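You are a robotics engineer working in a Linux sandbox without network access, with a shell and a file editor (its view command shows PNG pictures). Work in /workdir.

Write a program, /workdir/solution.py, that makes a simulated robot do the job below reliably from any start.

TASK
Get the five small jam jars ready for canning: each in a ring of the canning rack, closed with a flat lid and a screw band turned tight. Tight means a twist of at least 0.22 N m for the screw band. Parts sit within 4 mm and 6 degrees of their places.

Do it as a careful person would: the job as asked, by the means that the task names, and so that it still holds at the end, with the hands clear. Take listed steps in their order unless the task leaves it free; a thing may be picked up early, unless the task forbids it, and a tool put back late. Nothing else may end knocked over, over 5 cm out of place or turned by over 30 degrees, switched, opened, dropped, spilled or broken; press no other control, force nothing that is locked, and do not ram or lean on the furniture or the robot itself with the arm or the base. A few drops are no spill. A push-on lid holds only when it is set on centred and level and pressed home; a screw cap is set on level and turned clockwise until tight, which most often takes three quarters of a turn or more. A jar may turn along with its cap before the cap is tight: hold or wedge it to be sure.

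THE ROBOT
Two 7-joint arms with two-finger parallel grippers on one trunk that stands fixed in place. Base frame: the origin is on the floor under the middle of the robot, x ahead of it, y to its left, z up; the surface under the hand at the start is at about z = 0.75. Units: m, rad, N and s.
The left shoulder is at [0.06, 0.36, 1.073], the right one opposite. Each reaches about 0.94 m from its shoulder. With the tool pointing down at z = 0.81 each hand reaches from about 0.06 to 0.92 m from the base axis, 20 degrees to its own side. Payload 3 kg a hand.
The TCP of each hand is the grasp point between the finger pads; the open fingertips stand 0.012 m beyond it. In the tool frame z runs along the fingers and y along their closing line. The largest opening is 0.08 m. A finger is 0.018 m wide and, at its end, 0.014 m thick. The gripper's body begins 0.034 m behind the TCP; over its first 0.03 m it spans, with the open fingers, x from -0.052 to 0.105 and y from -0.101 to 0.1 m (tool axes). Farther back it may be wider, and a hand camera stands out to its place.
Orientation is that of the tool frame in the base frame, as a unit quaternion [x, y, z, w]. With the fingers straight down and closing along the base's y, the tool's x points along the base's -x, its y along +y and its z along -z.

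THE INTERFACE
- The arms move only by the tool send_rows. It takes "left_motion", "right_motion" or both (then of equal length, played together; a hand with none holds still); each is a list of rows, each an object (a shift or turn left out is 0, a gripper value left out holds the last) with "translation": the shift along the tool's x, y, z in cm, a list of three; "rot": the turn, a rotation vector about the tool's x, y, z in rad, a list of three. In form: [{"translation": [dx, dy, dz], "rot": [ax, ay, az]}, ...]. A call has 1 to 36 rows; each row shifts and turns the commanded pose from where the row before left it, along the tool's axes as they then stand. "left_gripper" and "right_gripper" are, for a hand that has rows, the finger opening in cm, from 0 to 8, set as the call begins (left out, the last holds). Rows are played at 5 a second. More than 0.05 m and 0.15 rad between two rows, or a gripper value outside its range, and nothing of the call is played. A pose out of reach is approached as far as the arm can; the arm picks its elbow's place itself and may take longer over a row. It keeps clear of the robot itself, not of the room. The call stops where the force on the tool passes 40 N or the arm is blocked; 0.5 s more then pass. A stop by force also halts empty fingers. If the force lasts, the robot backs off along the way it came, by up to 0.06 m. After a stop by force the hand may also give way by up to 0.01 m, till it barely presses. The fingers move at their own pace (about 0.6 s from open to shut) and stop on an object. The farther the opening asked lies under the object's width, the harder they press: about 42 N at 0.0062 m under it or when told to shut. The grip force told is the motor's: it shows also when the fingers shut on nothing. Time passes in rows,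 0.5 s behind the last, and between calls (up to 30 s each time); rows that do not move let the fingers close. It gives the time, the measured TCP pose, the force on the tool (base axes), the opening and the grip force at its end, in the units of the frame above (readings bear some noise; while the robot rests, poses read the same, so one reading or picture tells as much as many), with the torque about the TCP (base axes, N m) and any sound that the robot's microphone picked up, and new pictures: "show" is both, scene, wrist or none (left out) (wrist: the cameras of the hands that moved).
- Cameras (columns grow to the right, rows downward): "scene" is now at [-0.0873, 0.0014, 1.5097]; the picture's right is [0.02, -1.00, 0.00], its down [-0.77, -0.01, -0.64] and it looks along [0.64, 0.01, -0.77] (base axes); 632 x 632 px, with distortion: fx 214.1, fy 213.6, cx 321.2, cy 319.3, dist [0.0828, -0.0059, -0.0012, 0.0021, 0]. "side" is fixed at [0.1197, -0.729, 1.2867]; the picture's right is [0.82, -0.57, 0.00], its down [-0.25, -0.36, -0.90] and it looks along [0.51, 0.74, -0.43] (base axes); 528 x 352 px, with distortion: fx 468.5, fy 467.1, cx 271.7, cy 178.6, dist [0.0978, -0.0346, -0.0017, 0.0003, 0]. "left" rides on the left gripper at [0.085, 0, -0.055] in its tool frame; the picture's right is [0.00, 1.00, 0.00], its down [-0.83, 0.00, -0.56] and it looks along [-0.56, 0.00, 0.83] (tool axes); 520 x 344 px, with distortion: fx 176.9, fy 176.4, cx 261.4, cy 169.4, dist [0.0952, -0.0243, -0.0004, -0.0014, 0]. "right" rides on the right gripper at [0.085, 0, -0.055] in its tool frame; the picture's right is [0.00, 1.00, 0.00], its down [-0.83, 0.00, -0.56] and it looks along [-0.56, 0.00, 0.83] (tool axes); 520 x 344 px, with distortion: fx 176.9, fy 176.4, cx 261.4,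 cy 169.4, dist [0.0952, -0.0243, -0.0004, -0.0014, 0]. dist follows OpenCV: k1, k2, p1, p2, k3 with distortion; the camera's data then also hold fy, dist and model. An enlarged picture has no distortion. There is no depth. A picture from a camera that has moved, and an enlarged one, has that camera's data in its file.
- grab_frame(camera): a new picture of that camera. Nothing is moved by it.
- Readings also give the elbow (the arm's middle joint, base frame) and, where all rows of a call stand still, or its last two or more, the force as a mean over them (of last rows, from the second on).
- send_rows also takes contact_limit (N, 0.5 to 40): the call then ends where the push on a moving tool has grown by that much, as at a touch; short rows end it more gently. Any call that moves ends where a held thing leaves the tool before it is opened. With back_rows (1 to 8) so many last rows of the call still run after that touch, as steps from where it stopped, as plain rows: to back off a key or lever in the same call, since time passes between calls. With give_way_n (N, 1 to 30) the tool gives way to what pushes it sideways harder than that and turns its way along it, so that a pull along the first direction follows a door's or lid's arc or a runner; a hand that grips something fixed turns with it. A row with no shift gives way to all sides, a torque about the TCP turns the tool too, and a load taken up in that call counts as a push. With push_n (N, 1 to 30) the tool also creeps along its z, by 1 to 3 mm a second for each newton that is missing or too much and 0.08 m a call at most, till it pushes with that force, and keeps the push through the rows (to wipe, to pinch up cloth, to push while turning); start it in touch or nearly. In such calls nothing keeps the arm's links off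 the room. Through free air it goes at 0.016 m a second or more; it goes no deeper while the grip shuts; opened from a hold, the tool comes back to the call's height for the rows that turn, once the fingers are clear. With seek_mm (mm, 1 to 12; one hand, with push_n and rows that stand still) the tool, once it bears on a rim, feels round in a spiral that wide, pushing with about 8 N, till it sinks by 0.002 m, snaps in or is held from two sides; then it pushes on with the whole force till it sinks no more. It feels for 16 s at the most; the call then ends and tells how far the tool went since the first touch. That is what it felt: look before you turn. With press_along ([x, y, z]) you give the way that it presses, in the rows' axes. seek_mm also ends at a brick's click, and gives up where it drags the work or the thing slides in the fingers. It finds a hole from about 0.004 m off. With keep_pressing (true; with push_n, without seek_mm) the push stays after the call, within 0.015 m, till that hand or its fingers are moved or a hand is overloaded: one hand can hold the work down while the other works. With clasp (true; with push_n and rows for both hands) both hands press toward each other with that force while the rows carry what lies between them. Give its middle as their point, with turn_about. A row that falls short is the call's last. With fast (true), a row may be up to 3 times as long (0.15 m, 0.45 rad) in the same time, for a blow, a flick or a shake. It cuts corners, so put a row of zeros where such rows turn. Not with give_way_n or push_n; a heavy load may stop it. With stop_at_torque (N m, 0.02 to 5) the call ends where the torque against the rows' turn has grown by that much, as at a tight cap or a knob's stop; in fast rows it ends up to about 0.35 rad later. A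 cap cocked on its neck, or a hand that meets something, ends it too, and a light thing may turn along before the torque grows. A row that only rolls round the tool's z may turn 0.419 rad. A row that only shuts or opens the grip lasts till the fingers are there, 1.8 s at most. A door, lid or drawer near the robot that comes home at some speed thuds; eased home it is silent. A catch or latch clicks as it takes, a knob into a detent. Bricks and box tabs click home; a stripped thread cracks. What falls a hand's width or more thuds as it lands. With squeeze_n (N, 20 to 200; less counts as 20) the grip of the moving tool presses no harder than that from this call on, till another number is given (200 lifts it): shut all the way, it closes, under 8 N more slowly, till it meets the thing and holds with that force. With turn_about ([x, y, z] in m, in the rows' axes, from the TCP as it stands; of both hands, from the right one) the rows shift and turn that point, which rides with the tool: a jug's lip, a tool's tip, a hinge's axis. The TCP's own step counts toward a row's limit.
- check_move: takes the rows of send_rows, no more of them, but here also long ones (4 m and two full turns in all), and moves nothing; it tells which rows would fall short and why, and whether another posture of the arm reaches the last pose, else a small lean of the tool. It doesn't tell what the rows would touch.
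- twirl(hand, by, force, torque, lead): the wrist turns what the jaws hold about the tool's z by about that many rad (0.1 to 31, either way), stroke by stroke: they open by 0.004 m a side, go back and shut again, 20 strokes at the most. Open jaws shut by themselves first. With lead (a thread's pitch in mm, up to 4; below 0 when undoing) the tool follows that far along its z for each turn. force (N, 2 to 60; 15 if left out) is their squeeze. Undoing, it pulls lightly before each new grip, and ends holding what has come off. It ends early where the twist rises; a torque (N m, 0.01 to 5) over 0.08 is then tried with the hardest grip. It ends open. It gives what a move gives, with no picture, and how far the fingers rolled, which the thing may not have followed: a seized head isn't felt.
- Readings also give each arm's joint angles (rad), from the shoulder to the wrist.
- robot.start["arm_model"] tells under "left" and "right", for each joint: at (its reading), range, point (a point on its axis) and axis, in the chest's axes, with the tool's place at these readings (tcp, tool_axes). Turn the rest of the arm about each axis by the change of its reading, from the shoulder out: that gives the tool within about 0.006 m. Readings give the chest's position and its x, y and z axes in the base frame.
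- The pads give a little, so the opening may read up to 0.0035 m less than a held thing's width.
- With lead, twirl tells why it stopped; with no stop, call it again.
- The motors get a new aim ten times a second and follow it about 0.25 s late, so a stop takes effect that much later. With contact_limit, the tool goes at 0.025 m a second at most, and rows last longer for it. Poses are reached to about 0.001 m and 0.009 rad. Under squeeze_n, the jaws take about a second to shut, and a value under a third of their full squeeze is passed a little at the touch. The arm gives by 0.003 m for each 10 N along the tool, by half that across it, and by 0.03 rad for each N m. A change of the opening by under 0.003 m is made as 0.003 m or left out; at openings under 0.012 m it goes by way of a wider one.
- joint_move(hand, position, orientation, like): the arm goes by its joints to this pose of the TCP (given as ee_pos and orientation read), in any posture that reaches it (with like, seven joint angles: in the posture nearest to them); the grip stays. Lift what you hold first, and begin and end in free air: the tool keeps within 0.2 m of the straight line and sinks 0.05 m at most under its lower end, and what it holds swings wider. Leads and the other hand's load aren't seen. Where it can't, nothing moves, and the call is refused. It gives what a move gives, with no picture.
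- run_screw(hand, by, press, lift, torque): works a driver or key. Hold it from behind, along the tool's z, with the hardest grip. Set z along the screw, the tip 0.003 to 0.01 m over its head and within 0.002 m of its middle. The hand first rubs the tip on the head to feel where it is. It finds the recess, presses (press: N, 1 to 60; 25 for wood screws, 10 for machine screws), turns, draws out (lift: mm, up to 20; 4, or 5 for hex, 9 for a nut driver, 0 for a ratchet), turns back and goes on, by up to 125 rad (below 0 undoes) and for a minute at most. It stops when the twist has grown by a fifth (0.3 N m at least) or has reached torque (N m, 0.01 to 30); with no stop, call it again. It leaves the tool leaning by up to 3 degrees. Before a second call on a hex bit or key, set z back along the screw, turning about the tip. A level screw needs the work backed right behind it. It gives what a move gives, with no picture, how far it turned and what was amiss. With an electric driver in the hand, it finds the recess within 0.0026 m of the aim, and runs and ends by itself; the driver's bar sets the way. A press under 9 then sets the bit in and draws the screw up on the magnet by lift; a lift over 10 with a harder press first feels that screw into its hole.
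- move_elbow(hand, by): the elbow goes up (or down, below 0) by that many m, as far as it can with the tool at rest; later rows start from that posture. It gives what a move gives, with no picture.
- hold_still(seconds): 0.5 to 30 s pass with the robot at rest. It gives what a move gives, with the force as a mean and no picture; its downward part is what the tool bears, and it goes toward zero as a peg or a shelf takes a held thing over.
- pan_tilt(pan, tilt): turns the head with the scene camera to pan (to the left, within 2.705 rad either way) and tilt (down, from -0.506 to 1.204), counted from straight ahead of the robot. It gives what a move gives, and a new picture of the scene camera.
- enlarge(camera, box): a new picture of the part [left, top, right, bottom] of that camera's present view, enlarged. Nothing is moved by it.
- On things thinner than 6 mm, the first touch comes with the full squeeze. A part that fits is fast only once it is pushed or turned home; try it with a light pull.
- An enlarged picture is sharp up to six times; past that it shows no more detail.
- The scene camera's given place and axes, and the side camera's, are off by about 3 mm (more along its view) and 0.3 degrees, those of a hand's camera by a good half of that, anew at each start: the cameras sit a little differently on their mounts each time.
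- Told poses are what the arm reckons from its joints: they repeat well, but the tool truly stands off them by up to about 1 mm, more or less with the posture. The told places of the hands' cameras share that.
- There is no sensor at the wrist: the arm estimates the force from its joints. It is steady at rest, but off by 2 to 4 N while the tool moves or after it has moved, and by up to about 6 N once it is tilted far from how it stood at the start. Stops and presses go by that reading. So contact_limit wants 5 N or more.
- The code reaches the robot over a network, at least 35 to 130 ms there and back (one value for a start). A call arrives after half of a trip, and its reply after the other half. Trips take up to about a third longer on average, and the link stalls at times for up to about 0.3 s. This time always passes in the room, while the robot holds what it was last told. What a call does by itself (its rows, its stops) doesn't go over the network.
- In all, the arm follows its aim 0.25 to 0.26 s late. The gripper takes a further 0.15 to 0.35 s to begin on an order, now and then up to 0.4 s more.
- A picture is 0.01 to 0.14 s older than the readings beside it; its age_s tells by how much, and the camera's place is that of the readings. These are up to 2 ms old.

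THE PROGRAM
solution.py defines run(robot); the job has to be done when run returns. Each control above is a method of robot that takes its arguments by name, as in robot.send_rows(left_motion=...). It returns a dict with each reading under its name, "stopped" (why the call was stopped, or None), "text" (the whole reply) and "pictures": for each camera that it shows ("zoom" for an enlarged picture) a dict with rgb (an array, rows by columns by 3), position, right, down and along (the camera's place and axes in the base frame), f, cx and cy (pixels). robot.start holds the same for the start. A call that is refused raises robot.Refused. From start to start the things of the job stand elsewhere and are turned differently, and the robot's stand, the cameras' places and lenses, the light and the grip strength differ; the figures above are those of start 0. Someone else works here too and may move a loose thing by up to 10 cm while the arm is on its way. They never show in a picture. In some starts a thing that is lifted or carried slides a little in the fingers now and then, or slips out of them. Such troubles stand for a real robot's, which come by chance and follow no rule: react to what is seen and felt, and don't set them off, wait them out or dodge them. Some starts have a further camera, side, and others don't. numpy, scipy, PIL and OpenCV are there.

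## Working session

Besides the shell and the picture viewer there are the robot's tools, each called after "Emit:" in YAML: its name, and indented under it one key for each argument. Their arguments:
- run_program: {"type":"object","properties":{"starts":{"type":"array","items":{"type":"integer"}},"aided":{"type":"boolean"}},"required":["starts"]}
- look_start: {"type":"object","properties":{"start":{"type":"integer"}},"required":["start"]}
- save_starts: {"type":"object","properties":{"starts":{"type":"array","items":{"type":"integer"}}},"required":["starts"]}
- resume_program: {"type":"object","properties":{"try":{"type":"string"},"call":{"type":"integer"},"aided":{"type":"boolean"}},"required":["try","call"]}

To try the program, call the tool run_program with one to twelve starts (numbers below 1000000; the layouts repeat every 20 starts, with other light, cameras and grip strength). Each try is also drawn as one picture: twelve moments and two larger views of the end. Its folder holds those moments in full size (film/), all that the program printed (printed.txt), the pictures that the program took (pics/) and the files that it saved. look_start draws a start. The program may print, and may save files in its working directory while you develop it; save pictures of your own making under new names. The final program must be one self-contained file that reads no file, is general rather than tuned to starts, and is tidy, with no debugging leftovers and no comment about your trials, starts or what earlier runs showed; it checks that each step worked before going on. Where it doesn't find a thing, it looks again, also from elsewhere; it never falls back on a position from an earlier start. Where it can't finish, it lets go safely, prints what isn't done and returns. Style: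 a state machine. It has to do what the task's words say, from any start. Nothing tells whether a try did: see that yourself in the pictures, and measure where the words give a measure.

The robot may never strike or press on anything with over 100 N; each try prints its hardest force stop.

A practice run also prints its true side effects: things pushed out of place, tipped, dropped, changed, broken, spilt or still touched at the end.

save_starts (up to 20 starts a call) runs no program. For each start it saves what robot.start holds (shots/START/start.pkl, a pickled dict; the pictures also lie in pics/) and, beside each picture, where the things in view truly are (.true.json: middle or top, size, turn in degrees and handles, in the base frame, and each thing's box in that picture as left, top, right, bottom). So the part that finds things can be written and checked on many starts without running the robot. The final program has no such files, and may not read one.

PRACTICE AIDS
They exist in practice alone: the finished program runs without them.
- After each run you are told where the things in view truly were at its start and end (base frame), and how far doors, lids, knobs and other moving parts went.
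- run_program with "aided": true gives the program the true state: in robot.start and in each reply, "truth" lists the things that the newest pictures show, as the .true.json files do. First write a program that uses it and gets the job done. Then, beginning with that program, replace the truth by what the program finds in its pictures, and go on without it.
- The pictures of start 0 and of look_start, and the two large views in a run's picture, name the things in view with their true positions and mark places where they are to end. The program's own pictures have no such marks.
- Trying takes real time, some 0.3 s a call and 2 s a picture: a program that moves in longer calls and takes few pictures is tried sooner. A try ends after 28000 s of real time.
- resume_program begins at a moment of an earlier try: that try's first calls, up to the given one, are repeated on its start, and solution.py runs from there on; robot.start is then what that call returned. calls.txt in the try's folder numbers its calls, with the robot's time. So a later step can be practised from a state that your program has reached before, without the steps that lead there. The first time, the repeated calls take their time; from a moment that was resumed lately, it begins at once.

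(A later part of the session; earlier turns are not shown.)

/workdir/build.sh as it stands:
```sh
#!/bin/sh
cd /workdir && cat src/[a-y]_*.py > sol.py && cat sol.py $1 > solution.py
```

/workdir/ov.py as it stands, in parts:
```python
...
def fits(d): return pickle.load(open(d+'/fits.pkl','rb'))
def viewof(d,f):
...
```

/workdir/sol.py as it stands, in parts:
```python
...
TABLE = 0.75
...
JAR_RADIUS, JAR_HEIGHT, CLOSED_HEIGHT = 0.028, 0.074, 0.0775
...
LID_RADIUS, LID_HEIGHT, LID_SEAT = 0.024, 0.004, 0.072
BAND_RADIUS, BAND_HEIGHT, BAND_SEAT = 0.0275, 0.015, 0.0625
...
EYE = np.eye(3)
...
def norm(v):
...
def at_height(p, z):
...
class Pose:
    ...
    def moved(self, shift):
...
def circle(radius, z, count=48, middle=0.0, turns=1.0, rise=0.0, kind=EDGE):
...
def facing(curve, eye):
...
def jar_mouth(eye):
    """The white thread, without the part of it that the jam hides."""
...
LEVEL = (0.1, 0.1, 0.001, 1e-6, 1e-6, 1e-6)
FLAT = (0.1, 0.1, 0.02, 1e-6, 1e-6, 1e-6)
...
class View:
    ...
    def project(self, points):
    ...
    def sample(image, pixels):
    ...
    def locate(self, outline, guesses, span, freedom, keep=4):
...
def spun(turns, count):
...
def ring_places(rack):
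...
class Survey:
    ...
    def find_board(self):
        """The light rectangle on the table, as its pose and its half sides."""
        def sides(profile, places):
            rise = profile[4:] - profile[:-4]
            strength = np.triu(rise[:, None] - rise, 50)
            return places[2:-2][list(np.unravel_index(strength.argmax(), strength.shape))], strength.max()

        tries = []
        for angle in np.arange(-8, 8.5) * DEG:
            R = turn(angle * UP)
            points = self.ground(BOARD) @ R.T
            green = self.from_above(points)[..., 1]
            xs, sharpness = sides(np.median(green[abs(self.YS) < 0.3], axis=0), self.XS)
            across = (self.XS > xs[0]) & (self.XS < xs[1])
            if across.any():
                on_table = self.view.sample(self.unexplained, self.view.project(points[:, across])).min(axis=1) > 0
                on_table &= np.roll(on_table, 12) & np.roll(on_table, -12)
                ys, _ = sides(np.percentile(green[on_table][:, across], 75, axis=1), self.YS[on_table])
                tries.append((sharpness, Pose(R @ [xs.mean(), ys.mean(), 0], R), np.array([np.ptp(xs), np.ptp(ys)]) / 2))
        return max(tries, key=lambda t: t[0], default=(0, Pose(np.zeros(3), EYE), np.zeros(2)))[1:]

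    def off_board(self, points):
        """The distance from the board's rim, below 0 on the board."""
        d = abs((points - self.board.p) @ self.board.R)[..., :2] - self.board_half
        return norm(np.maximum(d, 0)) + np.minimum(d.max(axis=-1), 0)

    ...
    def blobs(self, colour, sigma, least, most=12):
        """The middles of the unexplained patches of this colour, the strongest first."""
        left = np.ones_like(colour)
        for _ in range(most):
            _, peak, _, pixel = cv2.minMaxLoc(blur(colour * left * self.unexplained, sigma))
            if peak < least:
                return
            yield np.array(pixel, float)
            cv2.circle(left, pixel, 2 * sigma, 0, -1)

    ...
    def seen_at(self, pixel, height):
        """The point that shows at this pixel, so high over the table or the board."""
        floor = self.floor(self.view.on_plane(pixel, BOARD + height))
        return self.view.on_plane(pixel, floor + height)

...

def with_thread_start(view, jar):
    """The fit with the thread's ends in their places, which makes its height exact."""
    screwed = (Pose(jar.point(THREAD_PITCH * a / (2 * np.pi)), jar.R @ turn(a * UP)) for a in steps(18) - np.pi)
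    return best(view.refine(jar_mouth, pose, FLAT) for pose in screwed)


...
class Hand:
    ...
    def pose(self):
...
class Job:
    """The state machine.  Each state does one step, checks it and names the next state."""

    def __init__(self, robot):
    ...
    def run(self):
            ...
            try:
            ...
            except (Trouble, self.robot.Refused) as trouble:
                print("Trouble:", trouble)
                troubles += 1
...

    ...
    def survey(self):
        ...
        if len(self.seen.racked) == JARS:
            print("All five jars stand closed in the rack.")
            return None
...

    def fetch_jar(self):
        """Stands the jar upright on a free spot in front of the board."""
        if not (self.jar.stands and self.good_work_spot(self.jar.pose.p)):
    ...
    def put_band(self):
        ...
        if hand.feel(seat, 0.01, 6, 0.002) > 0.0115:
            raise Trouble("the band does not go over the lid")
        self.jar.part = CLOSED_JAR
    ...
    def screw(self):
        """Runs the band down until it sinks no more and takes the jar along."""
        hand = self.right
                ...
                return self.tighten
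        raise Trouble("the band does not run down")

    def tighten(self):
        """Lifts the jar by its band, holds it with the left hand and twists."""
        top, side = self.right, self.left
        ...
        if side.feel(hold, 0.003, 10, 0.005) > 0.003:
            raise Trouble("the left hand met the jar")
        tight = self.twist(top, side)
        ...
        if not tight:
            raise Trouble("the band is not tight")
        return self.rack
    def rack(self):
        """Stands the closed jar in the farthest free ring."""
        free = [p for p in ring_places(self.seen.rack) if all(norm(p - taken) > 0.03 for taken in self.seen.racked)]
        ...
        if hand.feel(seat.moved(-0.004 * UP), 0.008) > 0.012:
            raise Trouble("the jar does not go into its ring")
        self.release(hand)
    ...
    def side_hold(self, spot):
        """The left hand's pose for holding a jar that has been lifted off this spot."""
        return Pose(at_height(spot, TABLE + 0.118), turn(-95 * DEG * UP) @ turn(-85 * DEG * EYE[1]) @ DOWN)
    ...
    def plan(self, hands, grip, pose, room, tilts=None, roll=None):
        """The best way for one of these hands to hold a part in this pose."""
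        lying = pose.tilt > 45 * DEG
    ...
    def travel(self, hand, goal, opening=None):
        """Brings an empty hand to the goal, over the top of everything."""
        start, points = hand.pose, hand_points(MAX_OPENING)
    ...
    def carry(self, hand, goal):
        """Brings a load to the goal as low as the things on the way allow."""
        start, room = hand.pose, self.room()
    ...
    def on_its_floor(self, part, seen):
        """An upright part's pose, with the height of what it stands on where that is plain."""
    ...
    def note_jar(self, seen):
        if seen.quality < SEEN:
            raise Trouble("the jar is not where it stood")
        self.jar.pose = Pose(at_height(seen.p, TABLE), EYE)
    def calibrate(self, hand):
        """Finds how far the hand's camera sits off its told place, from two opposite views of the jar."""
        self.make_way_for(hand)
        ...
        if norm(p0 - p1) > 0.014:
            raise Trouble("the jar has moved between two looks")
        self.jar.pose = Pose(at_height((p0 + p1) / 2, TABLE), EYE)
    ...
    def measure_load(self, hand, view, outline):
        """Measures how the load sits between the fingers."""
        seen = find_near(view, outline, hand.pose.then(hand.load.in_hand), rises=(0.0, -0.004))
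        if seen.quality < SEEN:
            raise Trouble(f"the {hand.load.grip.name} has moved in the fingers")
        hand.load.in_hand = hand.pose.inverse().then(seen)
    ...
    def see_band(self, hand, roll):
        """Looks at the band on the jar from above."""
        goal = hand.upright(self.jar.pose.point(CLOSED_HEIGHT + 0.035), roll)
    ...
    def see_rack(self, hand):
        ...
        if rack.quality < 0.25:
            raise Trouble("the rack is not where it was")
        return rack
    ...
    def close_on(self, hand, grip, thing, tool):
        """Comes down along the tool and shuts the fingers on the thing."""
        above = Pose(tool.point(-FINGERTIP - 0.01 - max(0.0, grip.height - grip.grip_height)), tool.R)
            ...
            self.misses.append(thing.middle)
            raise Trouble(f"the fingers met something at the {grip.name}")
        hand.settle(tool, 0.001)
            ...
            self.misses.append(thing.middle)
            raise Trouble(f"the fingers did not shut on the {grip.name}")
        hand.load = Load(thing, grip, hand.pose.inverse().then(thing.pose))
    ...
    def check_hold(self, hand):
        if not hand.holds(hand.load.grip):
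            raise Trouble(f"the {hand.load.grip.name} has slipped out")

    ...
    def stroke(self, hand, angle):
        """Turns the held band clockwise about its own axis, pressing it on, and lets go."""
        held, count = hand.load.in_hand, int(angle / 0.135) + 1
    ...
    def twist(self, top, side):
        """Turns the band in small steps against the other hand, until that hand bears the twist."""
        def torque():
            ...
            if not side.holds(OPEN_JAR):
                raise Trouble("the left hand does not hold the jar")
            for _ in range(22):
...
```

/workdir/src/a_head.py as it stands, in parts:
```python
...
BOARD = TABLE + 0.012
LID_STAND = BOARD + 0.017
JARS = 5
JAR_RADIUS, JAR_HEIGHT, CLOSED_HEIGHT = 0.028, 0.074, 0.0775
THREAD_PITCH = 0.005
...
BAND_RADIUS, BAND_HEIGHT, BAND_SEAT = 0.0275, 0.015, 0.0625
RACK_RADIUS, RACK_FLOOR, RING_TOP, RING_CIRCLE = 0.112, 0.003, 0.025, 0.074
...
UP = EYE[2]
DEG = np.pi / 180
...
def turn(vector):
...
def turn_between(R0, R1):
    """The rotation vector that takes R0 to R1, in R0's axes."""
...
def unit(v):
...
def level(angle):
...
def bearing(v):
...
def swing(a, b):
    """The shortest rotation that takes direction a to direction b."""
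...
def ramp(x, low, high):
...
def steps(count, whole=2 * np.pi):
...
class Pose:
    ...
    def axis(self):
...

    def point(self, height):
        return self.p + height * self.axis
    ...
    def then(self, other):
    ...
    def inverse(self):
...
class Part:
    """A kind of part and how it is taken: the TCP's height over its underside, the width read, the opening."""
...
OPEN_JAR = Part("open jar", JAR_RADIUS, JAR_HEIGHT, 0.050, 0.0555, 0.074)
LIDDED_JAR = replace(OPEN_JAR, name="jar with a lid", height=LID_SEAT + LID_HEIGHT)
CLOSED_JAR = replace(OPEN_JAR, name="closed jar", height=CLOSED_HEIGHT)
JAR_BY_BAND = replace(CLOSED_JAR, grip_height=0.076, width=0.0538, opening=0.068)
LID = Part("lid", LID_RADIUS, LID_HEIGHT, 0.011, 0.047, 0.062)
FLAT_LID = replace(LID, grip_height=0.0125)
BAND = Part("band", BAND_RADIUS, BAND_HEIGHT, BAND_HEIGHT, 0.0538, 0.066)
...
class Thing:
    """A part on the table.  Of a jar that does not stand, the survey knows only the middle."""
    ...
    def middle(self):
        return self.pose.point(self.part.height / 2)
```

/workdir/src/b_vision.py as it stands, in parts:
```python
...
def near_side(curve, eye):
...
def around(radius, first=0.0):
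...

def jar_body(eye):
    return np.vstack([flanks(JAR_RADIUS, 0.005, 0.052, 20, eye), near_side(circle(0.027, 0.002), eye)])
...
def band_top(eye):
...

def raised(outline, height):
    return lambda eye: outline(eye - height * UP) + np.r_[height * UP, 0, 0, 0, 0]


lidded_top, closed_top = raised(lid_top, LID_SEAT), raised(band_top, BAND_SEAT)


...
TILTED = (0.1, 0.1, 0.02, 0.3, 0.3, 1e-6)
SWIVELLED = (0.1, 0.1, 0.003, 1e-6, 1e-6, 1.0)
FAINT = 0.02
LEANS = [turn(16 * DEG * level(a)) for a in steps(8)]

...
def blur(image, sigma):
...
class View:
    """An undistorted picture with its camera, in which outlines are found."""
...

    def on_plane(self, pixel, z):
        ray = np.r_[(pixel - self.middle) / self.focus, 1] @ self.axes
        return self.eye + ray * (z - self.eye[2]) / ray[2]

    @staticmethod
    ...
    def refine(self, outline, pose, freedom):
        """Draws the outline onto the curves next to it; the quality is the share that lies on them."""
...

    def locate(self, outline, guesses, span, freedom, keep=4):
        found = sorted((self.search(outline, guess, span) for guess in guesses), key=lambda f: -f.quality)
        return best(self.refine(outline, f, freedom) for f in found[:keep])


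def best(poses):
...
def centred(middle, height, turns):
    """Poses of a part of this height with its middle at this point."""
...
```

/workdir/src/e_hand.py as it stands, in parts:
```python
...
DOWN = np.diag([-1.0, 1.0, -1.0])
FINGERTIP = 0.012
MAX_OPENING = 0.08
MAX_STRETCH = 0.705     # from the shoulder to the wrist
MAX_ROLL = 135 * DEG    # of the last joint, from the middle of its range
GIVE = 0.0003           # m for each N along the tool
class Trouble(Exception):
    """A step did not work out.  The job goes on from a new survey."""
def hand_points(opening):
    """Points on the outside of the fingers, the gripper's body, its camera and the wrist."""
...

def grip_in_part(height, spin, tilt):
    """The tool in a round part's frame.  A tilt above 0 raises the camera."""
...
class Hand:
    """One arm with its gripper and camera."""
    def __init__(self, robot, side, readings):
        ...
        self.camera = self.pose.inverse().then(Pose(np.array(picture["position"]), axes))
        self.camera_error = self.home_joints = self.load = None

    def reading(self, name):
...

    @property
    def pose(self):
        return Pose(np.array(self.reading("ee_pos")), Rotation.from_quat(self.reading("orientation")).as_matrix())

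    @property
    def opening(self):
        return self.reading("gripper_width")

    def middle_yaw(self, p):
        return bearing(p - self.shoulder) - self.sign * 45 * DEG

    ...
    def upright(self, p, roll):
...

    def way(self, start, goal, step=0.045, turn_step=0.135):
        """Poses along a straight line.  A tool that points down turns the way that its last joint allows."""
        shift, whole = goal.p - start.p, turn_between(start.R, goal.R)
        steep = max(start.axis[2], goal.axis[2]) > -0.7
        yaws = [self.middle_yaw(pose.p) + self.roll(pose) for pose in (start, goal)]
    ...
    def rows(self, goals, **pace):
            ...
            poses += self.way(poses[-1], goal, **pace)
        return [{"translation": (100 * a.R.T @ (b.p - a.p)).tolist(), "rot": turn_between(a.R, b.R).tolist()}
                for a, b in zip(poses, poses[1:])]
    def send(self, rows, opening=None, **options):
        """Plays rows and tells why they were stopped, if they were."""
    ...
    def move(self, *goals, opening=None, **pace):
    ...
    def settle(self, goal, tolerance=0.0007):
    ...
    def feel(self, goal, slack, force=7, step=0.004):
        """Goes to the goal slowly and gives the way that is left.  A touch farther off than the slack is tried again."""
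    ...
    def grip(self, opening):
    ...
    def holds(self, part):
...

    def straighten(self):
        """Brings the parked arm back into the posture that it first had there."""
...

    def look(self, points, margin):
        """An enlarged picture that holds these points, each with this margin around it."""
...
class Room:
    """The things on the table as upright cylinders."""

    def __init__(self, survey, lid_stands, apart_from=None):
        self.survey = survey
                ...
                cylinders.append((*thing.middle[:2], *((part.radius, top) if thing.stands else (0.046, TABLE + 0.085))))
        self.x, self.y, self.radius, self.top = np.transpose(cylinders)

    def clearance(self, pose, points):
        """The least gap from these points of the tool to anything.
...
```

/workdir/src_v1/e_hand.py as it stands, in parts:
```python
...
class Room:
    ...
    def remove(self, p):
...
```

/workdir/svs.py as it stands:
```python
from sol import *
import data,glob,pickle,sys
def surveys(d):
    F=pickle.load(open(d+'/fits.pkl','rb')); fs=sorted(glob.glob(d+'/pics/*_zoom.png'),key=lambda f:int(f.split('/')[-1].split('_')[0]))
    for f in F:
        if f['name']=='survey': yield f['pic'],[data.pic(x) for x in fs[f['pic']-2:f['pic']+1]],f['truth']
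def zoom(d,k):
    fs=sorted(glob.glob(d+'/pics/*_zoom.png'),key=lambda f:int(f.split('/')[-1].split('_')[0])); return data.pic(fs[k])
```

View /workdir/v/a.png

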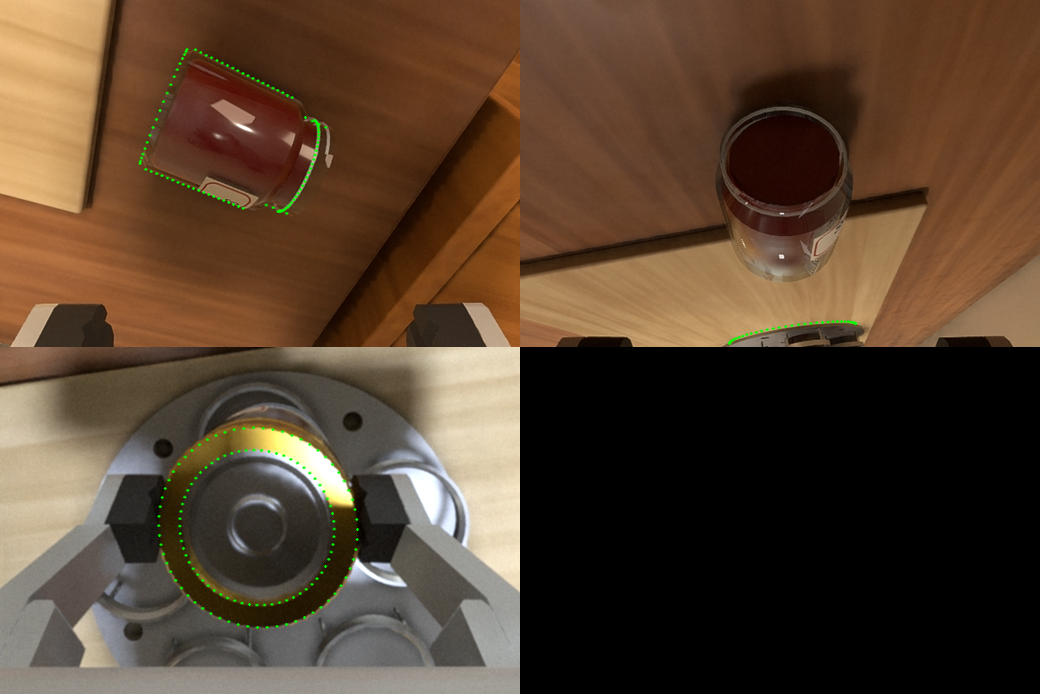

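```bash
cd /workdir && ./build.sh dev.py && cat > tc1.py <<'EOF'
from ov import *
import sol
def neck(eye):
    t=jar_mouth(eye); return t[facing(t,eye)>0.1]
def rim_neck(eye): return np.vstack([circle(LID_RADIUS, LID_SEAT+LID_HEIGHT, 64), neck(eye)])
def rim(eye): return circle(LID_RADIUS, LID_SEAT+LID_HEIGHT, 64)
res={}
for d in sorted(glob.glob('runs/01[34]_start*')):
    F=fits(d)
    for i,f in enumerate(F):
        if f['name']!='lid_top' or not 0.81<f['guess'][0][2]<0.84: continue
        hover=F[i-1]['pic']==f['pic']
        v=viewof(d,f); t=min([t for t in f['truth'] if 'jar' in t['name']],key=lambda t:norm(np.array(t['centre'])[:2]-f['guess'][0][:2]))
        tp=at_height(t['centre'],TABLE); g=at_height(f['guess'][0],TABLE)
        for nm,o,gs,fr in (('rim',rim,[Pose(g,EYE)],LEVEL),('lidded',lidded_top,[Pose(g,EYE)],FLAT),('neck',neck,[Pose(g,R) for R in spun([EYE],12)],LEVEL),('both',rim_neck,[Pose(g,R) for R in spun([EYE],12)],FLAT)):
            r=v.locate(o,gs,0.012,fr); res.setdefault((hover,nm),[]).append([r.quality,*((r.p-tp)*1000)])
            if nm=='both':
                r=v.locate(o,[x.moved(np.array([0.05,0.04,0])) for x in gs],0.012,fr); res.setdefault((hover,'absent'),[]).append([r.quality,0,0,0])
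np.set_printoptions(precision=2,suppress=True)
for k,a in sorted(res.items()):
    a=np.array(a); print(k,len(a),'q',np.percentile(a[:,0],[0,10,50,100]),'xy',np.percentile(norm(a[:,1:3]),[50,90,100]),'z',np.percentile(a[:,3],[0,50,100]))
EOF
time python3 tc1.py
```

```text
(False, 'absent') 41 q [0.06 0.07 0.09 0.11] xy [0. 0. 0.] z [0. 0. 0.]
(False, 'both') 41 q [0.55 0.57 0.66 0.74] xy [0.86 1.47 1.87] z [-0.29  0.26  1.11]
(False, 'lidded') 41 q [0.42 0.54 0.59 0.68] xy [0.86 1.5  1.77] z [-0.26  0.3   0.92]
(False, 'neck') 41 q [0.69 0.73 0.81 0.91] xy [0.81 1.5  2.08] z [-0.16  0.32  0.7 ]
(False, 'rim') 41 q [0.37 0.39 0.7  0.84] xy [1.24 2.34 3.07] z [-0.27  0.61  2.29]
(True, 'absent') 41 q [0.03 0.04 0.06 0.1 ] xy [0. 0. 0.] z [0. 0. 0.]
(True, 'both') 41 q [0.37 0.43 0.48 0.55] xy [1.03 1.81 2.39] z [-0.37  0.34  1.26]
(True, 'lidded') 41 q [0.17 0.21 0.33 0.43] xy [ 2.47  3.93 11.6 ] z [-3.    1.12  3.3 ]
(True, 'neck') 41 q [0.59 0.67 0.75 0.86] xy [0.97 1.55 1.85] z [-0.13  0.14  0.27]
(True, 'rim') 41 q [0.18 0.22 0.26 0.41] xy [2.6  4.88 5.95] z [-0.97  0.31  0.96]
real	0m24.005s
user	0m23.721s
sys	0m0.280s
```

```bash
cd /workdir && cat > tc2.py <<'EOF'
from ov import *
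res={}
def col(v,pose,curve):
    px=v.project(curve[:,:3]@pose.R.T+pose.p); return [np.median(v.sample(im,px)) for im in (v.hue,v.warmth)]+[np.median(v.hue),np.median(v.warmth)]
for d in sorted(glob.glob('runs/01[34]_start*')):
    F=fits(d)
    for i,f in enumerate(F):
        if f['name']=='survey' or f['res'][2]<0.45 or i%2: continue
        p=Pose(*f['res']); n=f['name']
        if n not in('jar_mouth','band_top','closed','lid_top','rack_plate'): continue
        v=viewof(d,f)
        if n=='jar_mouth': res.setdefault('jam',[]).append(col(v,p,circle(0.012,0.0675,12)))
        if n=='band_top': res.setdefault('gold',[]).append(col(v,p,circle(0.0232,BAND_HEIGHT,24)))
        if n=='closed': res.setdefault('gold closed',[]).append(col(v,p,circle(0.0232,CLOSED_HEIGHT,24)))
        if n=='lid_top': res.setdefault('steel',[]).append(col(v,p,circle(0.012,LID_HEIGHT,12)))
        if n=='rack_plate':
            for pl in ring_places(p):
                occ=any('jar' in t['name'] and norm(np.array(t['centre'])[:2]-pl[:2])<0.01 for t in f['truth'])
                r=v.locate(closed_top,[Pose(pl,EYE)],0.012,FLAT)
                res.setdefault(f'ring{occ}',[]).append(col(v,r,circle(0.0232,CLOSED_HEIGHT,24))[:2]+[r.quality,(r.p-pl)[2]*1000])
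np.set_printoptions(precision=2,suppress=True,linewidth=200)
for k,a in res.items():
    a=np.array(a); print(k,len(a),*[np.percentile(a[:,j],[0,5,50,95,100]) for j in range(4)])
EOF
time python3 tc2.py
```

```text
jam 61 [-0.08 -0.04  0.57  1.3   1.51] [0.2  0.26 1.14 1.67 1.77] [-0.16 -0.13 -0.04  0.04  0.07] [0.37 0.58 0.7  0.81 1.02]
steel 56 [-0.14 -0.09 -0.04  0.04  0.05] [0.06 0.13 0.31 0.44 0.48] [-0.15 -0.15 -0.05  0.04  0.05] [0.5  0.56 0.65 0.81 0.85]
gold 128 [-0.92 -0.8  -0.71 -0.63 -0.51] [0.69 1.13 1.3  1.53 1.68] [-0.17 -0.16 -0.03  0.05  0.07] [0.44 0.54 0.72 0.82 0.86]
gold closed 58 [-0.94 -0.87 -0.71 -0.49 -0.18] [0.07 0.82 1.35 1.71 1.77] [-0.13 -0.09 -0.04  0.04  0.05] [0.18 0.41 0.64 0.86 0.88]
ringTrue 32 [-0.92 -0.89 -0.78 -0.65 -0.63] [1.11 1.27 1.52 1.73 1.84] [0.25 0.38 0.48 0.58 0.6 ] [-0.64  0.36  2.16  3.13  3.23]
ringFalse 78 [-0.45 -0.15 -0.04  0.03  0.06] [-0.04  0.08  0.39  0.84  0.98] [0.08 0.08 0.11 0.21 0.29] [-5.11 -3.31 -0.61  2.68  3.4 ]
real	0m11.461s
user	0m10.995s
sys	0m0.405s
```

```bash
cd /workdir && cp -r src src_v2 && python3 - <<'EOF'
import re
def sub(f,a,b,n=1):
    s=open(f).read(); assert s.count(a)>=1,(f,a); open(f,'w').write(s.replace(a,b) if n==0 else s.replace(a,b,n))
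f='src/b_vision.py'
sub(f,'''def jar_body(eye):''','''def jar_neck(eye):
    return near_side(jar_mouth(eye), eye)


def jar_body(eye):''')
sub(f,'''def raised(outline, height):
    return lambda eye: outline(eye - height * UP) + np.r_[height * UP, 0, 0, 0, 0]


lidded_top, closed_top = raised(lid_top, LID_SEAT), raised(band_top, BAND_SEAT)
''','''def lidded_top(eye):
    return np.vstack([circle(LID_RADIUS, LID_SEAT + LID_HEIGHT, 64), jar_neck(eye)])


def closed_top(eye):
    return band_top(eye - BAND_SEAT * UP) + np.r_[BAND_SEAT * UP, 0, 0, 0, 0]
''')
sub(f,'''SWIVELLED = (0.1, 0.1, 0.003, 1e-6, 1e-6, 1.0)
''','''SWIVELLED = (0.1, 0.1, 0.003, 1e-6, 1e-6, 1.0)
TUMBLED = (0.1, 0.1, 0.02, 0.1, 0.1, 1.0)
''')
sub(f,'''    def locate(self, outline, guesses, span, freedom, keep=4):
        found = sorted((self.search(outline, guess, span) for guess in guesses), key=lambda f: -f.quality)
        return best(self.refine(outline, f, freedom) for f in found[:keep])
''','''    def fits(self, outline, guesses, span, freedom, keep):
        found = sorted((self.search(outline, guess, span) for guess in guesses), key=lambda f: -f.quality)
        return [self.refine(outline, f, freedom) for f in found[:keep]]

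    def locate(self, outline, guesses, span, freedom, keep=4):
        return best(self.fits(outline, guesses, span, freedom, keep))
''')
EOF
cat > src/c_survey.py <<'EOF'


# ---------------------------------------------------------------- the survey of the table

def stitch(pictures):
    """One picture from overlapping enlargements of the head camera."""
    focus, size, middle = 1000.0, (1600, 600), (800.0, 270.0)
    total = count = 0
    for picture in pictures:
        k = focus / picture["f"]
        warp = np.array([[k, 0, middle[0] - k * picture["cx"]], [0, k, middle[1] - k * picture["cy"]]])
        inside = np.pad(np.ones(np.subtract(picture["rgb"].shape[:2], 4), np.float32), 2)
        weight = blur(cv2.warpAffine(inside, warp, size), 2)[..., None] ** 4 + 1e-9
        total += weight * cv2.warpAffine(picture["rgb"].astype(np.float32), warp, size, borderMode=cv2.BORDER_REPLICATE)
        count += weight
    return dict(pictures[0], rgb=total / count, f=focus, cx=middle[0], cy=middle[1])


def ring_places(rack):
    return [at_height(rack.p + rack.R @ middle, BOARD + RACK_FLOOR) for middle in around(RING_CIRCLE)]


def any_near(p, places, distance):
    return any(norm((p - place)[:2]) < distance for place in places)


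class Survey:
    """Where the things lie, to about a centimetre, from pictures with about a pixel to the millimetre."""

    XS, YS = np.arange(0.33, 0.97, 0.003), np.arange(-0.72, 0.75, 0.003)

    def __init__(self, view, earlier=None):
        self.view = view
        self.table_ends = self.find_table_ends()
        self.read_colours(self.ground(TABLE)[abs(self.YS) < 0.35][:, self.XS < 0.48])
        self.board, self.board_half = self.find_board()
        self.rack = self.find_rack(earlier and earlier.rack)
        self.racked = [place for place in ring_places(self.rack) if self.holds_closed_jar(place)]
        self.lid_stands = earlier and earlier.lid_stands
        self.things = []
        self.find_things()
        self.lid_stands = self.lid_stands or [lid.pose.p for lid in self.all(LID)]

    def add(self, view):
        """Takes in what another picture shows besides the things that are known."""
        self.view = view
        ground = self.ground(TABLE).reshape(-1, 3)
        pixels = view.project(ground)
        ground = ground[((pixels > 0) & (pixels < view.hue.shape[::-1])).all(axis=1)]
        self.read_colours(ground[None, np.argsort(-self.off_board(ground))[:3000]])
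        self.find_things()

    def all(self, *parts):
        return [thing for thing in self.things if thing.part in parts]

    def ground(self, z):
        return np.stack(np.meshgrid(self.XS, self.YS, [z]), axis=-1)[:, :, 0]

    def from_above(self, points):
        return np.log(self.view.sample(self.view.rgb, self.view.project(points)) + 6)

    def find_table_ends(self):
        flat = self.from_above(self.ground(TABLE))
        change = cv2.dilate(norm(flat[4:] - flat[:-4]), np.ones((5, 1)))
        ends = self.YS[2:-2][np.percentile(change, 35, axis=1) > 0.2]
        return max(ends[ends < -0.3], default=self.YS[0]), min(ends[ends > 0.3], default=self.YS[-1])

    def read_colours(self, bare):
        """Marks the table in the picture, and the parts' colours as they differ from these bare points of it."""
        view = self.view
        hue, warmth, green = (image - np.median(view.sample(image, view.project(bare)))
                              for image in (view.hue, view.warmth, view.green))
        self.jam, self.gold, self.steel = ramp(hue, 0.15, 0.5), ramp(-hue, 0.45, 0.85), ramp(-warmth, 0.15, 0.55)
        self.dark = np.maximum(self.jam, ramp(-green, 0.3, 0.7))
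        x, y, _ = view.on_plane(np.dstack(np.indices(hue.shape)[::-1]), TABLE).transpose(2, 0, 1)
        on_table = (x > 0.28) & (x < 1.04) & (y > self.table_ends[0] - 0.01) & (y < self.table_ends[1] + 0.01)
        self.unexplained = on_table.astype(np.float32)

    def find_board(self):
        """The light rectangle on the table, as its pose and its half sides."""
        def sides(profile, places):
            rise = profile[4:] - profile[:-4]
            strength = np.triu(rise[:, None] - rise, 50)
            return places[2:-2][list(np.unravel_index(strength.argmax(), strength.shape))], strength.max()

        tries = []
        for angle in np.arange(-8, 8.5) * DEG:
            R = turn(angle * UP)
            points = self.ground(BOARD) @ R.T
            green = self.from_above(points)[..., 1]
            xs, sharpness = sides(np.median(green[abs(self.YS) < 0.3], axis=0), self.XS)
            across = (self.XS > xs[0]) & (self.XS < xs[1])
            if across.any():
                on_table = self.view.sample(self.unexplained, self.view.project(points[:, across])).min(axis=1) > 0
                on_table &= np.roll(on_table, 12) & np.roll(on_table, -12)
                ys, _ = sides(np.percentile(green[on_table][:, across], 75, axis=1), self.YS[on_table])
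                tries.append((sharpness, Pose(R @ [xs.mean(), ys.mean(), 0], R), np.array([np.ptp(xs), np.ptp(ys)]) / 2))
        return max(tries, key=lambda t: t[0], default=(0, Pose(np.zeros(3), EYE), np.zeros(2)))[1:]

    def off_board(self, points):
        """The distance from the board's rim, below 0 on the board."""
        d = abs((points - self.board.p) @ self.board.R)[..., :2] - self.board_half
        return norm(np.maximum(d, 0)) + np.minimum(d.max(axis=-1), 0)

    def floor(self, p):
        return BOARD if self.off_board(p) < 0 else TABLE

    def without(self, mask, base, radius, height):
        rim = np.vstack([circle(radius, z, 24, base)[:, :3] for z in (0, height)])
        pixels = np.clip(self.view.project(rim), -9999, 9999).astype(np.int32)
        return cv2.fillConvexPoly(mask, cv2.convexHull(pixels), 0)

    def explain(self, thing):
        """Takes the thing's picture out of the further search."""
        radius, top = thing.bounds()
        self.without(self.unexplained, at_height(thing.middle, thing.pose.p[2]), radius + 0.006, top - thing.pose.p[2] + 0.003)

    def blobs(self, colour, sigma, least, most=12):
        """The middles of the unexplained patches of this colour, the strongest first."""
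        left = np.ones_like(colour)
        for _ in range(most):
            _, peak, _, pixel = cv2.minMaxLoc(blur(colour * left * self.unexplained, sigma))
            if peak < least:
                return
            yield np.array(pixel, float)
            cv2.circle(left, pixel, 2 * sigma, 0, -1)

    def share(self, colour, curve):
        return self.view.sample(colour, self.view.project(curve[:, :3])).mean()

    def seen_at(self, pixel, height):
        """The point that shows at this pixel, so high over the table or the board."""
        floor = self.floor(self.view.on_plane(pixel, BOARD + height))
        return self.view.on_plane(pixel, floor + height)

    def find_rack(self, known):
        turns = [turn(a * UP) for a in steps(12, 2 * np.pi / JARS)]
        if known is not None:
            rack = self.view.locate(rack_plate, [Pose(at_height(known.p, BOARD), known.R)], 0.02, SWIVELLED)
            if rack.quality > 0.25:
                return rack
        pixel = cv2.minMaxLoc(blur((self.steel - cv2.blur(self.steel, (351, 351))) * self.unexplained, 40))[3]
        middle = self.view.search(lambda eye: circle(RACK_RADIUS, RACK_FLOOR),
                                  Pose(self.view.on_plane(np.array(pixel), BOARD), EYE), 0.08).p
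        rack = self.view.locate(rack_plate, [Pose(middle, R) for R in turns], 0.006, SWIVELLED)
        return rack if known is None or rack.quality > 0.25 else known

    def wall_share(self, colour, jar, heights):
        wall = np.vstack([circle(JAR_RADIUS, z, 24) for z in heights])
        outward = facing(wall, self.view.eye - jar.p)
        return self.share(colour, wall[outward >= min(0.3, outward.max()), :3] + jar.p)

    def shows_closed(self, jar):
        return (jar.quality > 0.18 and self.share(self.steel, circle(0.011, CLOSED_HEIGHT, 12, jar.p)) > 0.4
                and self.wall_share(self.gold, jar, [0.07]) > 0.2 and self.wall_share(self.dark, jar, [0.055]) > 0.4)

    def shows_lidded(self, jar):
        return (jar.quality > 0.36 and self.share(self.steel, circle(0.016, CLOSED_HEIGHT, 16, jar.p)) > 0.75
                and self.wall_share(self.dark * self.unexplained, jar, [0.008, 0.045, 0.054]) > 0.4)

    def holds_closed_jar(self, place):
        jar = self.view.locate(closed_top, [Pose(place, EYE)], 0.005, LEVEL)
        return self.shows_closed(jar) and norm(jar.p - place) < 0.011

    def find_things(self):
        for thing in [Thing(CLOSED_JAR, Pose(place, EYE)) for place in self.racked] + self.things:
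            self.explain(thing)
        for thing in itertools.chain(self.closed_jars(), self.open_jars(), self.lidded_jars(),
                                     self.fallen_jars(), self.bands(), self.lids()):
            self.explain(thing)
            self.things.append(thing)

    def closed_jars(self):
        for pixel in self.blobs(self.gold, 14, 0.12):
            guess = Pose(self.seen_at(pixel, 0.072) - 0.072 * UP, EYE)
            jar = self.view.locate(closed_top, [guess], 0.027, LEVEL)
            if self.shows_closed(jar):
                yield Thing(CLOSED_JAR, jar)

    def open_jars(self):
        for pixel in self.blobs(self.jam, 12, 0.22):
            guesses = centred(self.seen_at(pixel, 0.055) - 0.018 * UP, JAR_HEIGHT, spun([EYE], 4))
            jar = self.view.locate(jar_mouth, guesses, 0.03, LEVEL, keep=2)
            if jar.quality > 0.33 and self.share(self.jam * self.unexplained, circle(0.012, 0.0675, 12, jar.p)) > 0.6:
                yield Thing(OPEN_JAR, jar)

    def steel_discs(self):
        """The middles of the lids in the picture, other than on the rack."""
        off_rack = self.steel * self.without(np.ones_like(self.steel), self.rack.p, RACK_RADIUS + 0.005, RING_TOP)
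        for pixel in self.blobs(off_rack - cv2.blur(off_rack * self.unexplained, (121, 121)), 10, 0.25):
            guesses = [Pose(self.view.on_plane(pixel, z), EYE) for z in (LID_STAND, TABLE)]
            lid = self.view.locate(lambda eye: circle(LID_RADIUS, LID_HEIGHT), guesses, 0.015, FLAT)
            if lid.quality > 0.22:
                yield self.view.project(lid.point(LID_HEIGHT)), lid.quality

    def lidded_jars(self):
        for pixel, quality in self.steel_discs():
            jar = Pose(self.seen_at(pixel, LIDDED_JAR.height) - LIDDED_JAR.height * UP, EYE, quality)
            if self.shows_lidded(jar):
                yield Thing(LIDDED_JAR, jar)

    def fallen_jars(self):
        rows, columns = np.indices(self.jam.shape)
        for pixel in self.blobs(self.jam, 12, 0.22):
            for _ in range(3):
                weight = self.jam * self.unexplained * (np.hypot(columns - pixel[0], rows - pixel[1]) < 48)
                pixel = np.array([np.sum(weight * columns), np.sum(weight * rows)]) / weight.sum()
            middle = self.seen_at(pixel, 0.035)
            if norm((middle - self.rack.p)[:2]) < RACK_RADIUS + 0.02:
                middle = self.seen_at(pixel, 0.05)
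            yield Thing(OPEN_JAR, Pose(middle - JAR_HEIGHT / 2 * UP, EYE), stands=False)

    def bands(self):
        for pixel in self.blobs(self.gold, 14, 0.12):
            middle = self.seen_at(pixel, BAND_HEIGHT / 2)
            band = self.view.locate(band_top, centred(middle, BAND_HEIGHT, [EYE] + LEANS), 0.027,
                                    (0.1, 0.1, 0.001, 0.2, 0.2, 1e-6))
            if band.quality > 0.22:
                yield Thing(BAND, band)

    def lids(self):
        for pixel, quality in self.steel_discs():
            top = self.view.on_plane(pixel, LID_STAND + LID_HEIGHT)
            if self.lid_stands and not any_near(top, self.lid_stands, 0.015):
                top = self.view.on_plane(pixel, BOARD + LID_HEIGHT)
            yield Thing(LID, Pose(top - LID_HEIGHT * UP, EYE, quality))
EOF
python3 - <<'EOF'
def sub(f,a,b,n=1):
    s=open(f).read(); assert s.count(a)>=1,(f,a); open(f,'w').write(s.replace(a,b,n))
sub('/workdir/src/b_vision.py','''    def on_plane(self, pixel, z):
        ray = np.r_[(pixel - self.middle) / self.focus, 1] @ self.axes
        return self.eye + ray * (z - self.eye[2]) / ray[2]
''','''    def on_plane(self, pixels, z):
        rays = (pixels - self.middle) / self.focus @ self.axes[:2] + self.axes[2]
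        return self.eye + rays * (z - self.eye[2]) / np.minimum(rays[..., 2:], -1e-3)
''')
sub('/workdir/src/a_head.py','''        return self.pose.point(self.part.height / 2)
''','''        return self.pose.point(self.part.height / 2)

    def bounds(self):
        """The radius and the top of an upright cylinder that holds it."""
        if not self.stands:
            return 0.044, self.middle[2] + 0.04
        return self.part.radius, self.pose.p[2] + self.part.height + self.part.radius * np.sin(self.pose.tilt)
''')
sub('/workdir/src/a_head.py','''LID = Part(''','''JAR_KINDS = (CLOSED_JAR, LIDDED_JAR, OPEN_JAR)
LID = Part(''')
EOF
cat > src/d_close.py <<'EOF'


# ---------------------------------------------------------------- close looks with a hand camera

SEEN = 0.33   # the least quality of a fit that counts as found
SURE = 0.55   # a fit this good ends the search for other explanations
ON_SIDE = [turn(a * UP) @ turn(np.pi / 2 * EYE[1]) for a in steps(36)]
TIPS = [EYE] + [turn(8 * DEG * level(a)) for a in steps(4)]
JAR_TOPS = {OPEN_JAR: jar_mouth, LIDDED_JAR: lidded_top, CLOSED_JAR: closed_top}


def on_floors(p, floors, turns=(EYE,)):
    return [Pose(at_height(p, z), R) for z in floors for R in turns]


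def wears_band(view, jar):
    """Whether the picture is golden where this jar's band would be."""
    eye = jar.R.T @ (view.eye - jar.p)
    wall = near_side(circle(0.027, BAND_SEAT + BAND_HEIGHT / 2, 24), eye)
    band = np.vstack([wall, circle(0.0232, CLOSED_HEIGHT, 24)]) if unit(eye - CLOSED_HEIGHT * UP)[2] > 0.3 else wall
    return len(band) > 0 and np.mean(view.sample(view.hue, view.project(band[:, :3] @ jar.R.T + jar.p)) < -0.35) > 0.5


def first_sure(view, span, attempts):
    """Tries one (part, outline, guesses, freedom) after the other, until a fit is sure.  Gives the best as a thing."""
    found = []
    for part, outline, guesses, freedom in attempts:
        for pose in view.fits(outline, guesses, span, freedom, keep=8):
            if part in JAR_KINDS and wears_band(view, pose) != (part == CLOSED_JAR):
                pose.quality = 0.0
            found.append(Thing(part, pose))
        if max(thing.pose.quality for thing in found) >= SURE:
            break
    return max(found, key=lambda thing: thing.pose.quality)


def lid_attempts(lid):
    yield LID, lid_top, on_floors(lid.middle, (LID_STAND, BOARD, TABLE)), TILTED
    yield LID, lid_top, centred(at_height(lid.middle, BOARD + 0.005), LID_HEIGHT, LEANS), TILTED


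def band_attempts(band):
    yield BAND, band_top, on_floors(band.middle, (BOARD, TABLE)), TILTED
    for z in (TABLE, BOARD):
        yield BAND, band_top, centred(at_height(band.middle, z + 0.015), BAND_HEIGHT, LEANS), TILTED


def jar_attempts(jar):
    spins = {OPEN_JAR: 6, LIDDED_JAR: 6, CLOSED_JAR: 1}
    kinds = [jar.part] + [part for part in (OPEN_JAR, CLOSED_JAR) if part != jar.part]
    for floor, part in itertools.product((TABLE, BOARD + RING_TOP), kinds):
        yield part, JAR_TOPS[part], on_floors(jar.middle, (floor, floor + 0.012), spun([EYE], spins[part])), TILTED
        turns = spun(LEANS, min(spins[part], 4))
        yield part, JAR_TOPS[part], centred(at_height(jar.middle, floor + 0.043), JAR_HEIGHT, turns), TILTED
        lying = centred(at_height(jar.middle, floor + JAR_RADIUS), JAR_HEIGHT, spun(ON_SIDE, min(spins[part], 4)))
        yield part, closed_side if part == CLOSED_JAR else jar_side, lying, TUMBLED


def find(view, thing):
    """The thing as it shows near its known place, however it lies."""
    attempts = {LID: lid_attempts, BAND: band_attempts}.get(thing.part, jar_attempts)
    return first_sure(view, 0.033, attempts(thing))


def with_thread_start(view, jar):
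    """The fit with the thread's ends in their places, which makes its height exact."""
    screwed = (Pose(jar.point(THREAD_PITCH * a / (2 * np.pi)), jar.R @ turn(a * UP)) for a in steps(18) - np.pi)
    return best(view.refine(jar_mouth, pose, FLAT) for pose in screwed)


def find_standing_jar(view, jar):
    turns = spun([EYE], 1 if jar.part == CLOSED_JAR else 12)
    seen = view.locate(JAR_TOPS[jar.part], [Pose(jar.pose.p, R) for R in turns], 0.02, FLAT)
    return with_thread_start(view, seen) if jar.part == OPEN_JAR else seen


def find_neck(view, jar):
    return view.locate(jar_neck, [Pose(jar.pose.p, R) for R in spun([EYE], 12)], 0.012, LEVEL)


def find_near(view, outline, guess, span=0.008, rises=(0.0,)):
    """A part that is about where it is expected, but may have shifted or tipped."""
    return view.locate(outline, [Pose(guess.p + z * UP, R @ guess.R) for z in rises for R in TIPS], span, TILTED)


def stands_in_ring(view, place):
    jar = find_near(view, closed_top, Pose(place, EYE), 0.012, (0.0, RING_TOP - RACK_FLOOR))
    off = jar.point(CLOSED_HEIGHT) - place - CLOSED_HEIGHT * UP
    return jar.quality > 0.2 and wears_band(view, jar) and jar.tilt < 8 * DEG and abs(off[2]) < 0.01 and norm(off) < 0.016
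EOF
python3 - <<'EOF'
def sub(f,a,b,n=1):
    s=open(f).read(); assert s.count(a)>=1,(f,a); open(f,'w').write(s.replace(a,b,n))
f='/workdir/src/e_hand.py'
sub(f,'MAX_STRETCH = 0.705     # from the shoulder to the wrist','MAX_STRETCH = 0.71      # from the shoulder to the wrist\nEASY_STRETCH = 0.68')
sub(f,"        self.camera_error = self.home_joints = self.load = None","        self.camera_error = self.load = None")
sub(f,'''    def middle_yaw(self, p):''','''    @property
    def parked(self):
        return norm(self.pose.p - self.home.p) < 0.02

    @property
    def wound_up(self):
        """Turns of the tool carry the elbow round to the side, where the arm reaches less."""
        return abs(self.reading("joint angles")[2]) > 0.8

    def middle_yaw(self, p):''')
sub(f,'''    def way(self, start, goal''','''    def within_reach(self, pose):
        """The pose, drawn toward the shoulder as far as needed."""
        while self.stretch(pose) > EASY_STRETCH:
            pose = pose.moved(0.01 * unit(self.shoulder - pose.point(-0.207)))
        return pose

    def way(self, start, goal''')
sub(f,"steep = max(start.axis[2], goal.axis[2]) > -0.7","steep = not (points_down(start) and points_down(goal))")
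sub(f,'''def grip_in_part(''','''def points_down(tool):
    return tool.axis[2] < -0.7


def grip_in_part(''')
s=open(f).read()
a=s.index('    def straighten(self):'); b=s.index('    def look(self, points, margin):')
s=s[:a]+'''    def swing_to(self, pose):
        """Goes to a pose in free air by the joints, into the posture with the elbow on top."""
        arm = pose.p - self.shoulder
        out = norm(arm[:2]) - 0.5
        like = [-self.sign * bearing(arm), 3.2 * out, 0, 2.3 - 3.5 * out, 0, 1, self.sign * self.roll(pose) - np.pi / 4]
        self.readings.update(self.robot.joint_move(hand=self.side, position=pose.p.tolist(), like=[float(q) for q in like],
                                                   orientation=Rotation.from_matrix(pose.R).as_quat().tolist()))
        if self.readings["stopped"]:
            raise Trouble(f"the {self.side} arm was stopped: {self.readings['stopped']}")

'''+s[b:]
a=s.index('    def __init__(self, survey, lid_stands'); b=s.index('        self.x, self.y, self.radius')
s=s[:a]+'''    def __init__(self, survey, apart_from=None):
        self.survey = survey
        cylinders = [(*survey.rack.p[:2], RACK_RADIUS, BOARD + RING_TOP)]
        cylinders += [(*p[:2], JAR_RADIUS, p[2] + CLOSED_HEIGHT) for p in survey.racked]
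        cylinders += [(*p[:2], 0.036, LID_STAND) for p in survey.lid_stands
                      if apart_from is None or not any_near(apart_from.middle, [p], 0.03)]
        cylinders += [(*thing.middle[:2], *thing.bounds()) for thing in survey.things if thing is not apart_from]
'''+s[b:]
open(f,'w').write(s)
EOF
cat > src/f_job.py <<'EOF'


# ---------------------------------------------------------------- the job

@dataclass(eq=False)
class Load:
    """What a hand holds, how it sits there, and the hand's pose at which it may be let go."""
    thing: Thing
    grip: Part
    in_hand: Pose
    refuge: Pose

    @property
    def tilt(self):
        return np.arctan2(self.in_hand.axis[0], -self.in_hand.axis[2])

    def points(self):
        """Points on its outside, with room for it to slide down in the fingers."""
        rims = np.vstack([circle(self.grip.radius, z, 12)[:, :3] for z in (-0.012, self.grip.height)])
        return rims @ self.in_hand.R.T + self.in_hand.p


@dataclass(eq=False)
class Plan:
    hand: Hand
    grip: Part
    pose: Pose
    tilt: float
    cost: float


LOOK_BACK = 0.07        # from a part's top back along the tool to the TCP, when looking at it
OVER_ALL = 0.865        # an empty hand travels with all of it above this
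SWING_HEIGHT = 0.94     # of the TCP, for a move by the joints
FRONT = 0.49            # nearer than this the table is for working on
GRIP_TILTS = np.array([0, 8, -8, 16, -16, 24, -24, 32]) * DEG
LYING_TILTS = np.array([60, 65, 70, -90, -110]) * DEG   # the last two can only move a lying jar, not stand it up
SCREW_PUSH = 10
TWIST = 0.33            # aimed at; the task asks for 0.22
MAX_TROUBLES = 25
MAX_SEARCHES = 3


class Job:
    """The state machine.  Each state does one step, checks it and names the next state."""

    def __init__(self, robot):
        self.robot = robot
        self.readings = dict(robot.start)
        self.left, self.right = (Hand(robot, side, self.readings) for side in ("left", "right"))
        self.hands = (self.left, self.right)
        self.seen = self.head_lens = self.jar = None
        self.misses = []
        self.troubles = self.searches = self.jars_done = 0

    def run(self):
        state = self.survey
        while state is not None and self.troubles < MAX_TROUBLES + 3:
            try:
                state = state()
            except Exception as trouble:
                self.note(trouble)
                state = self.recover
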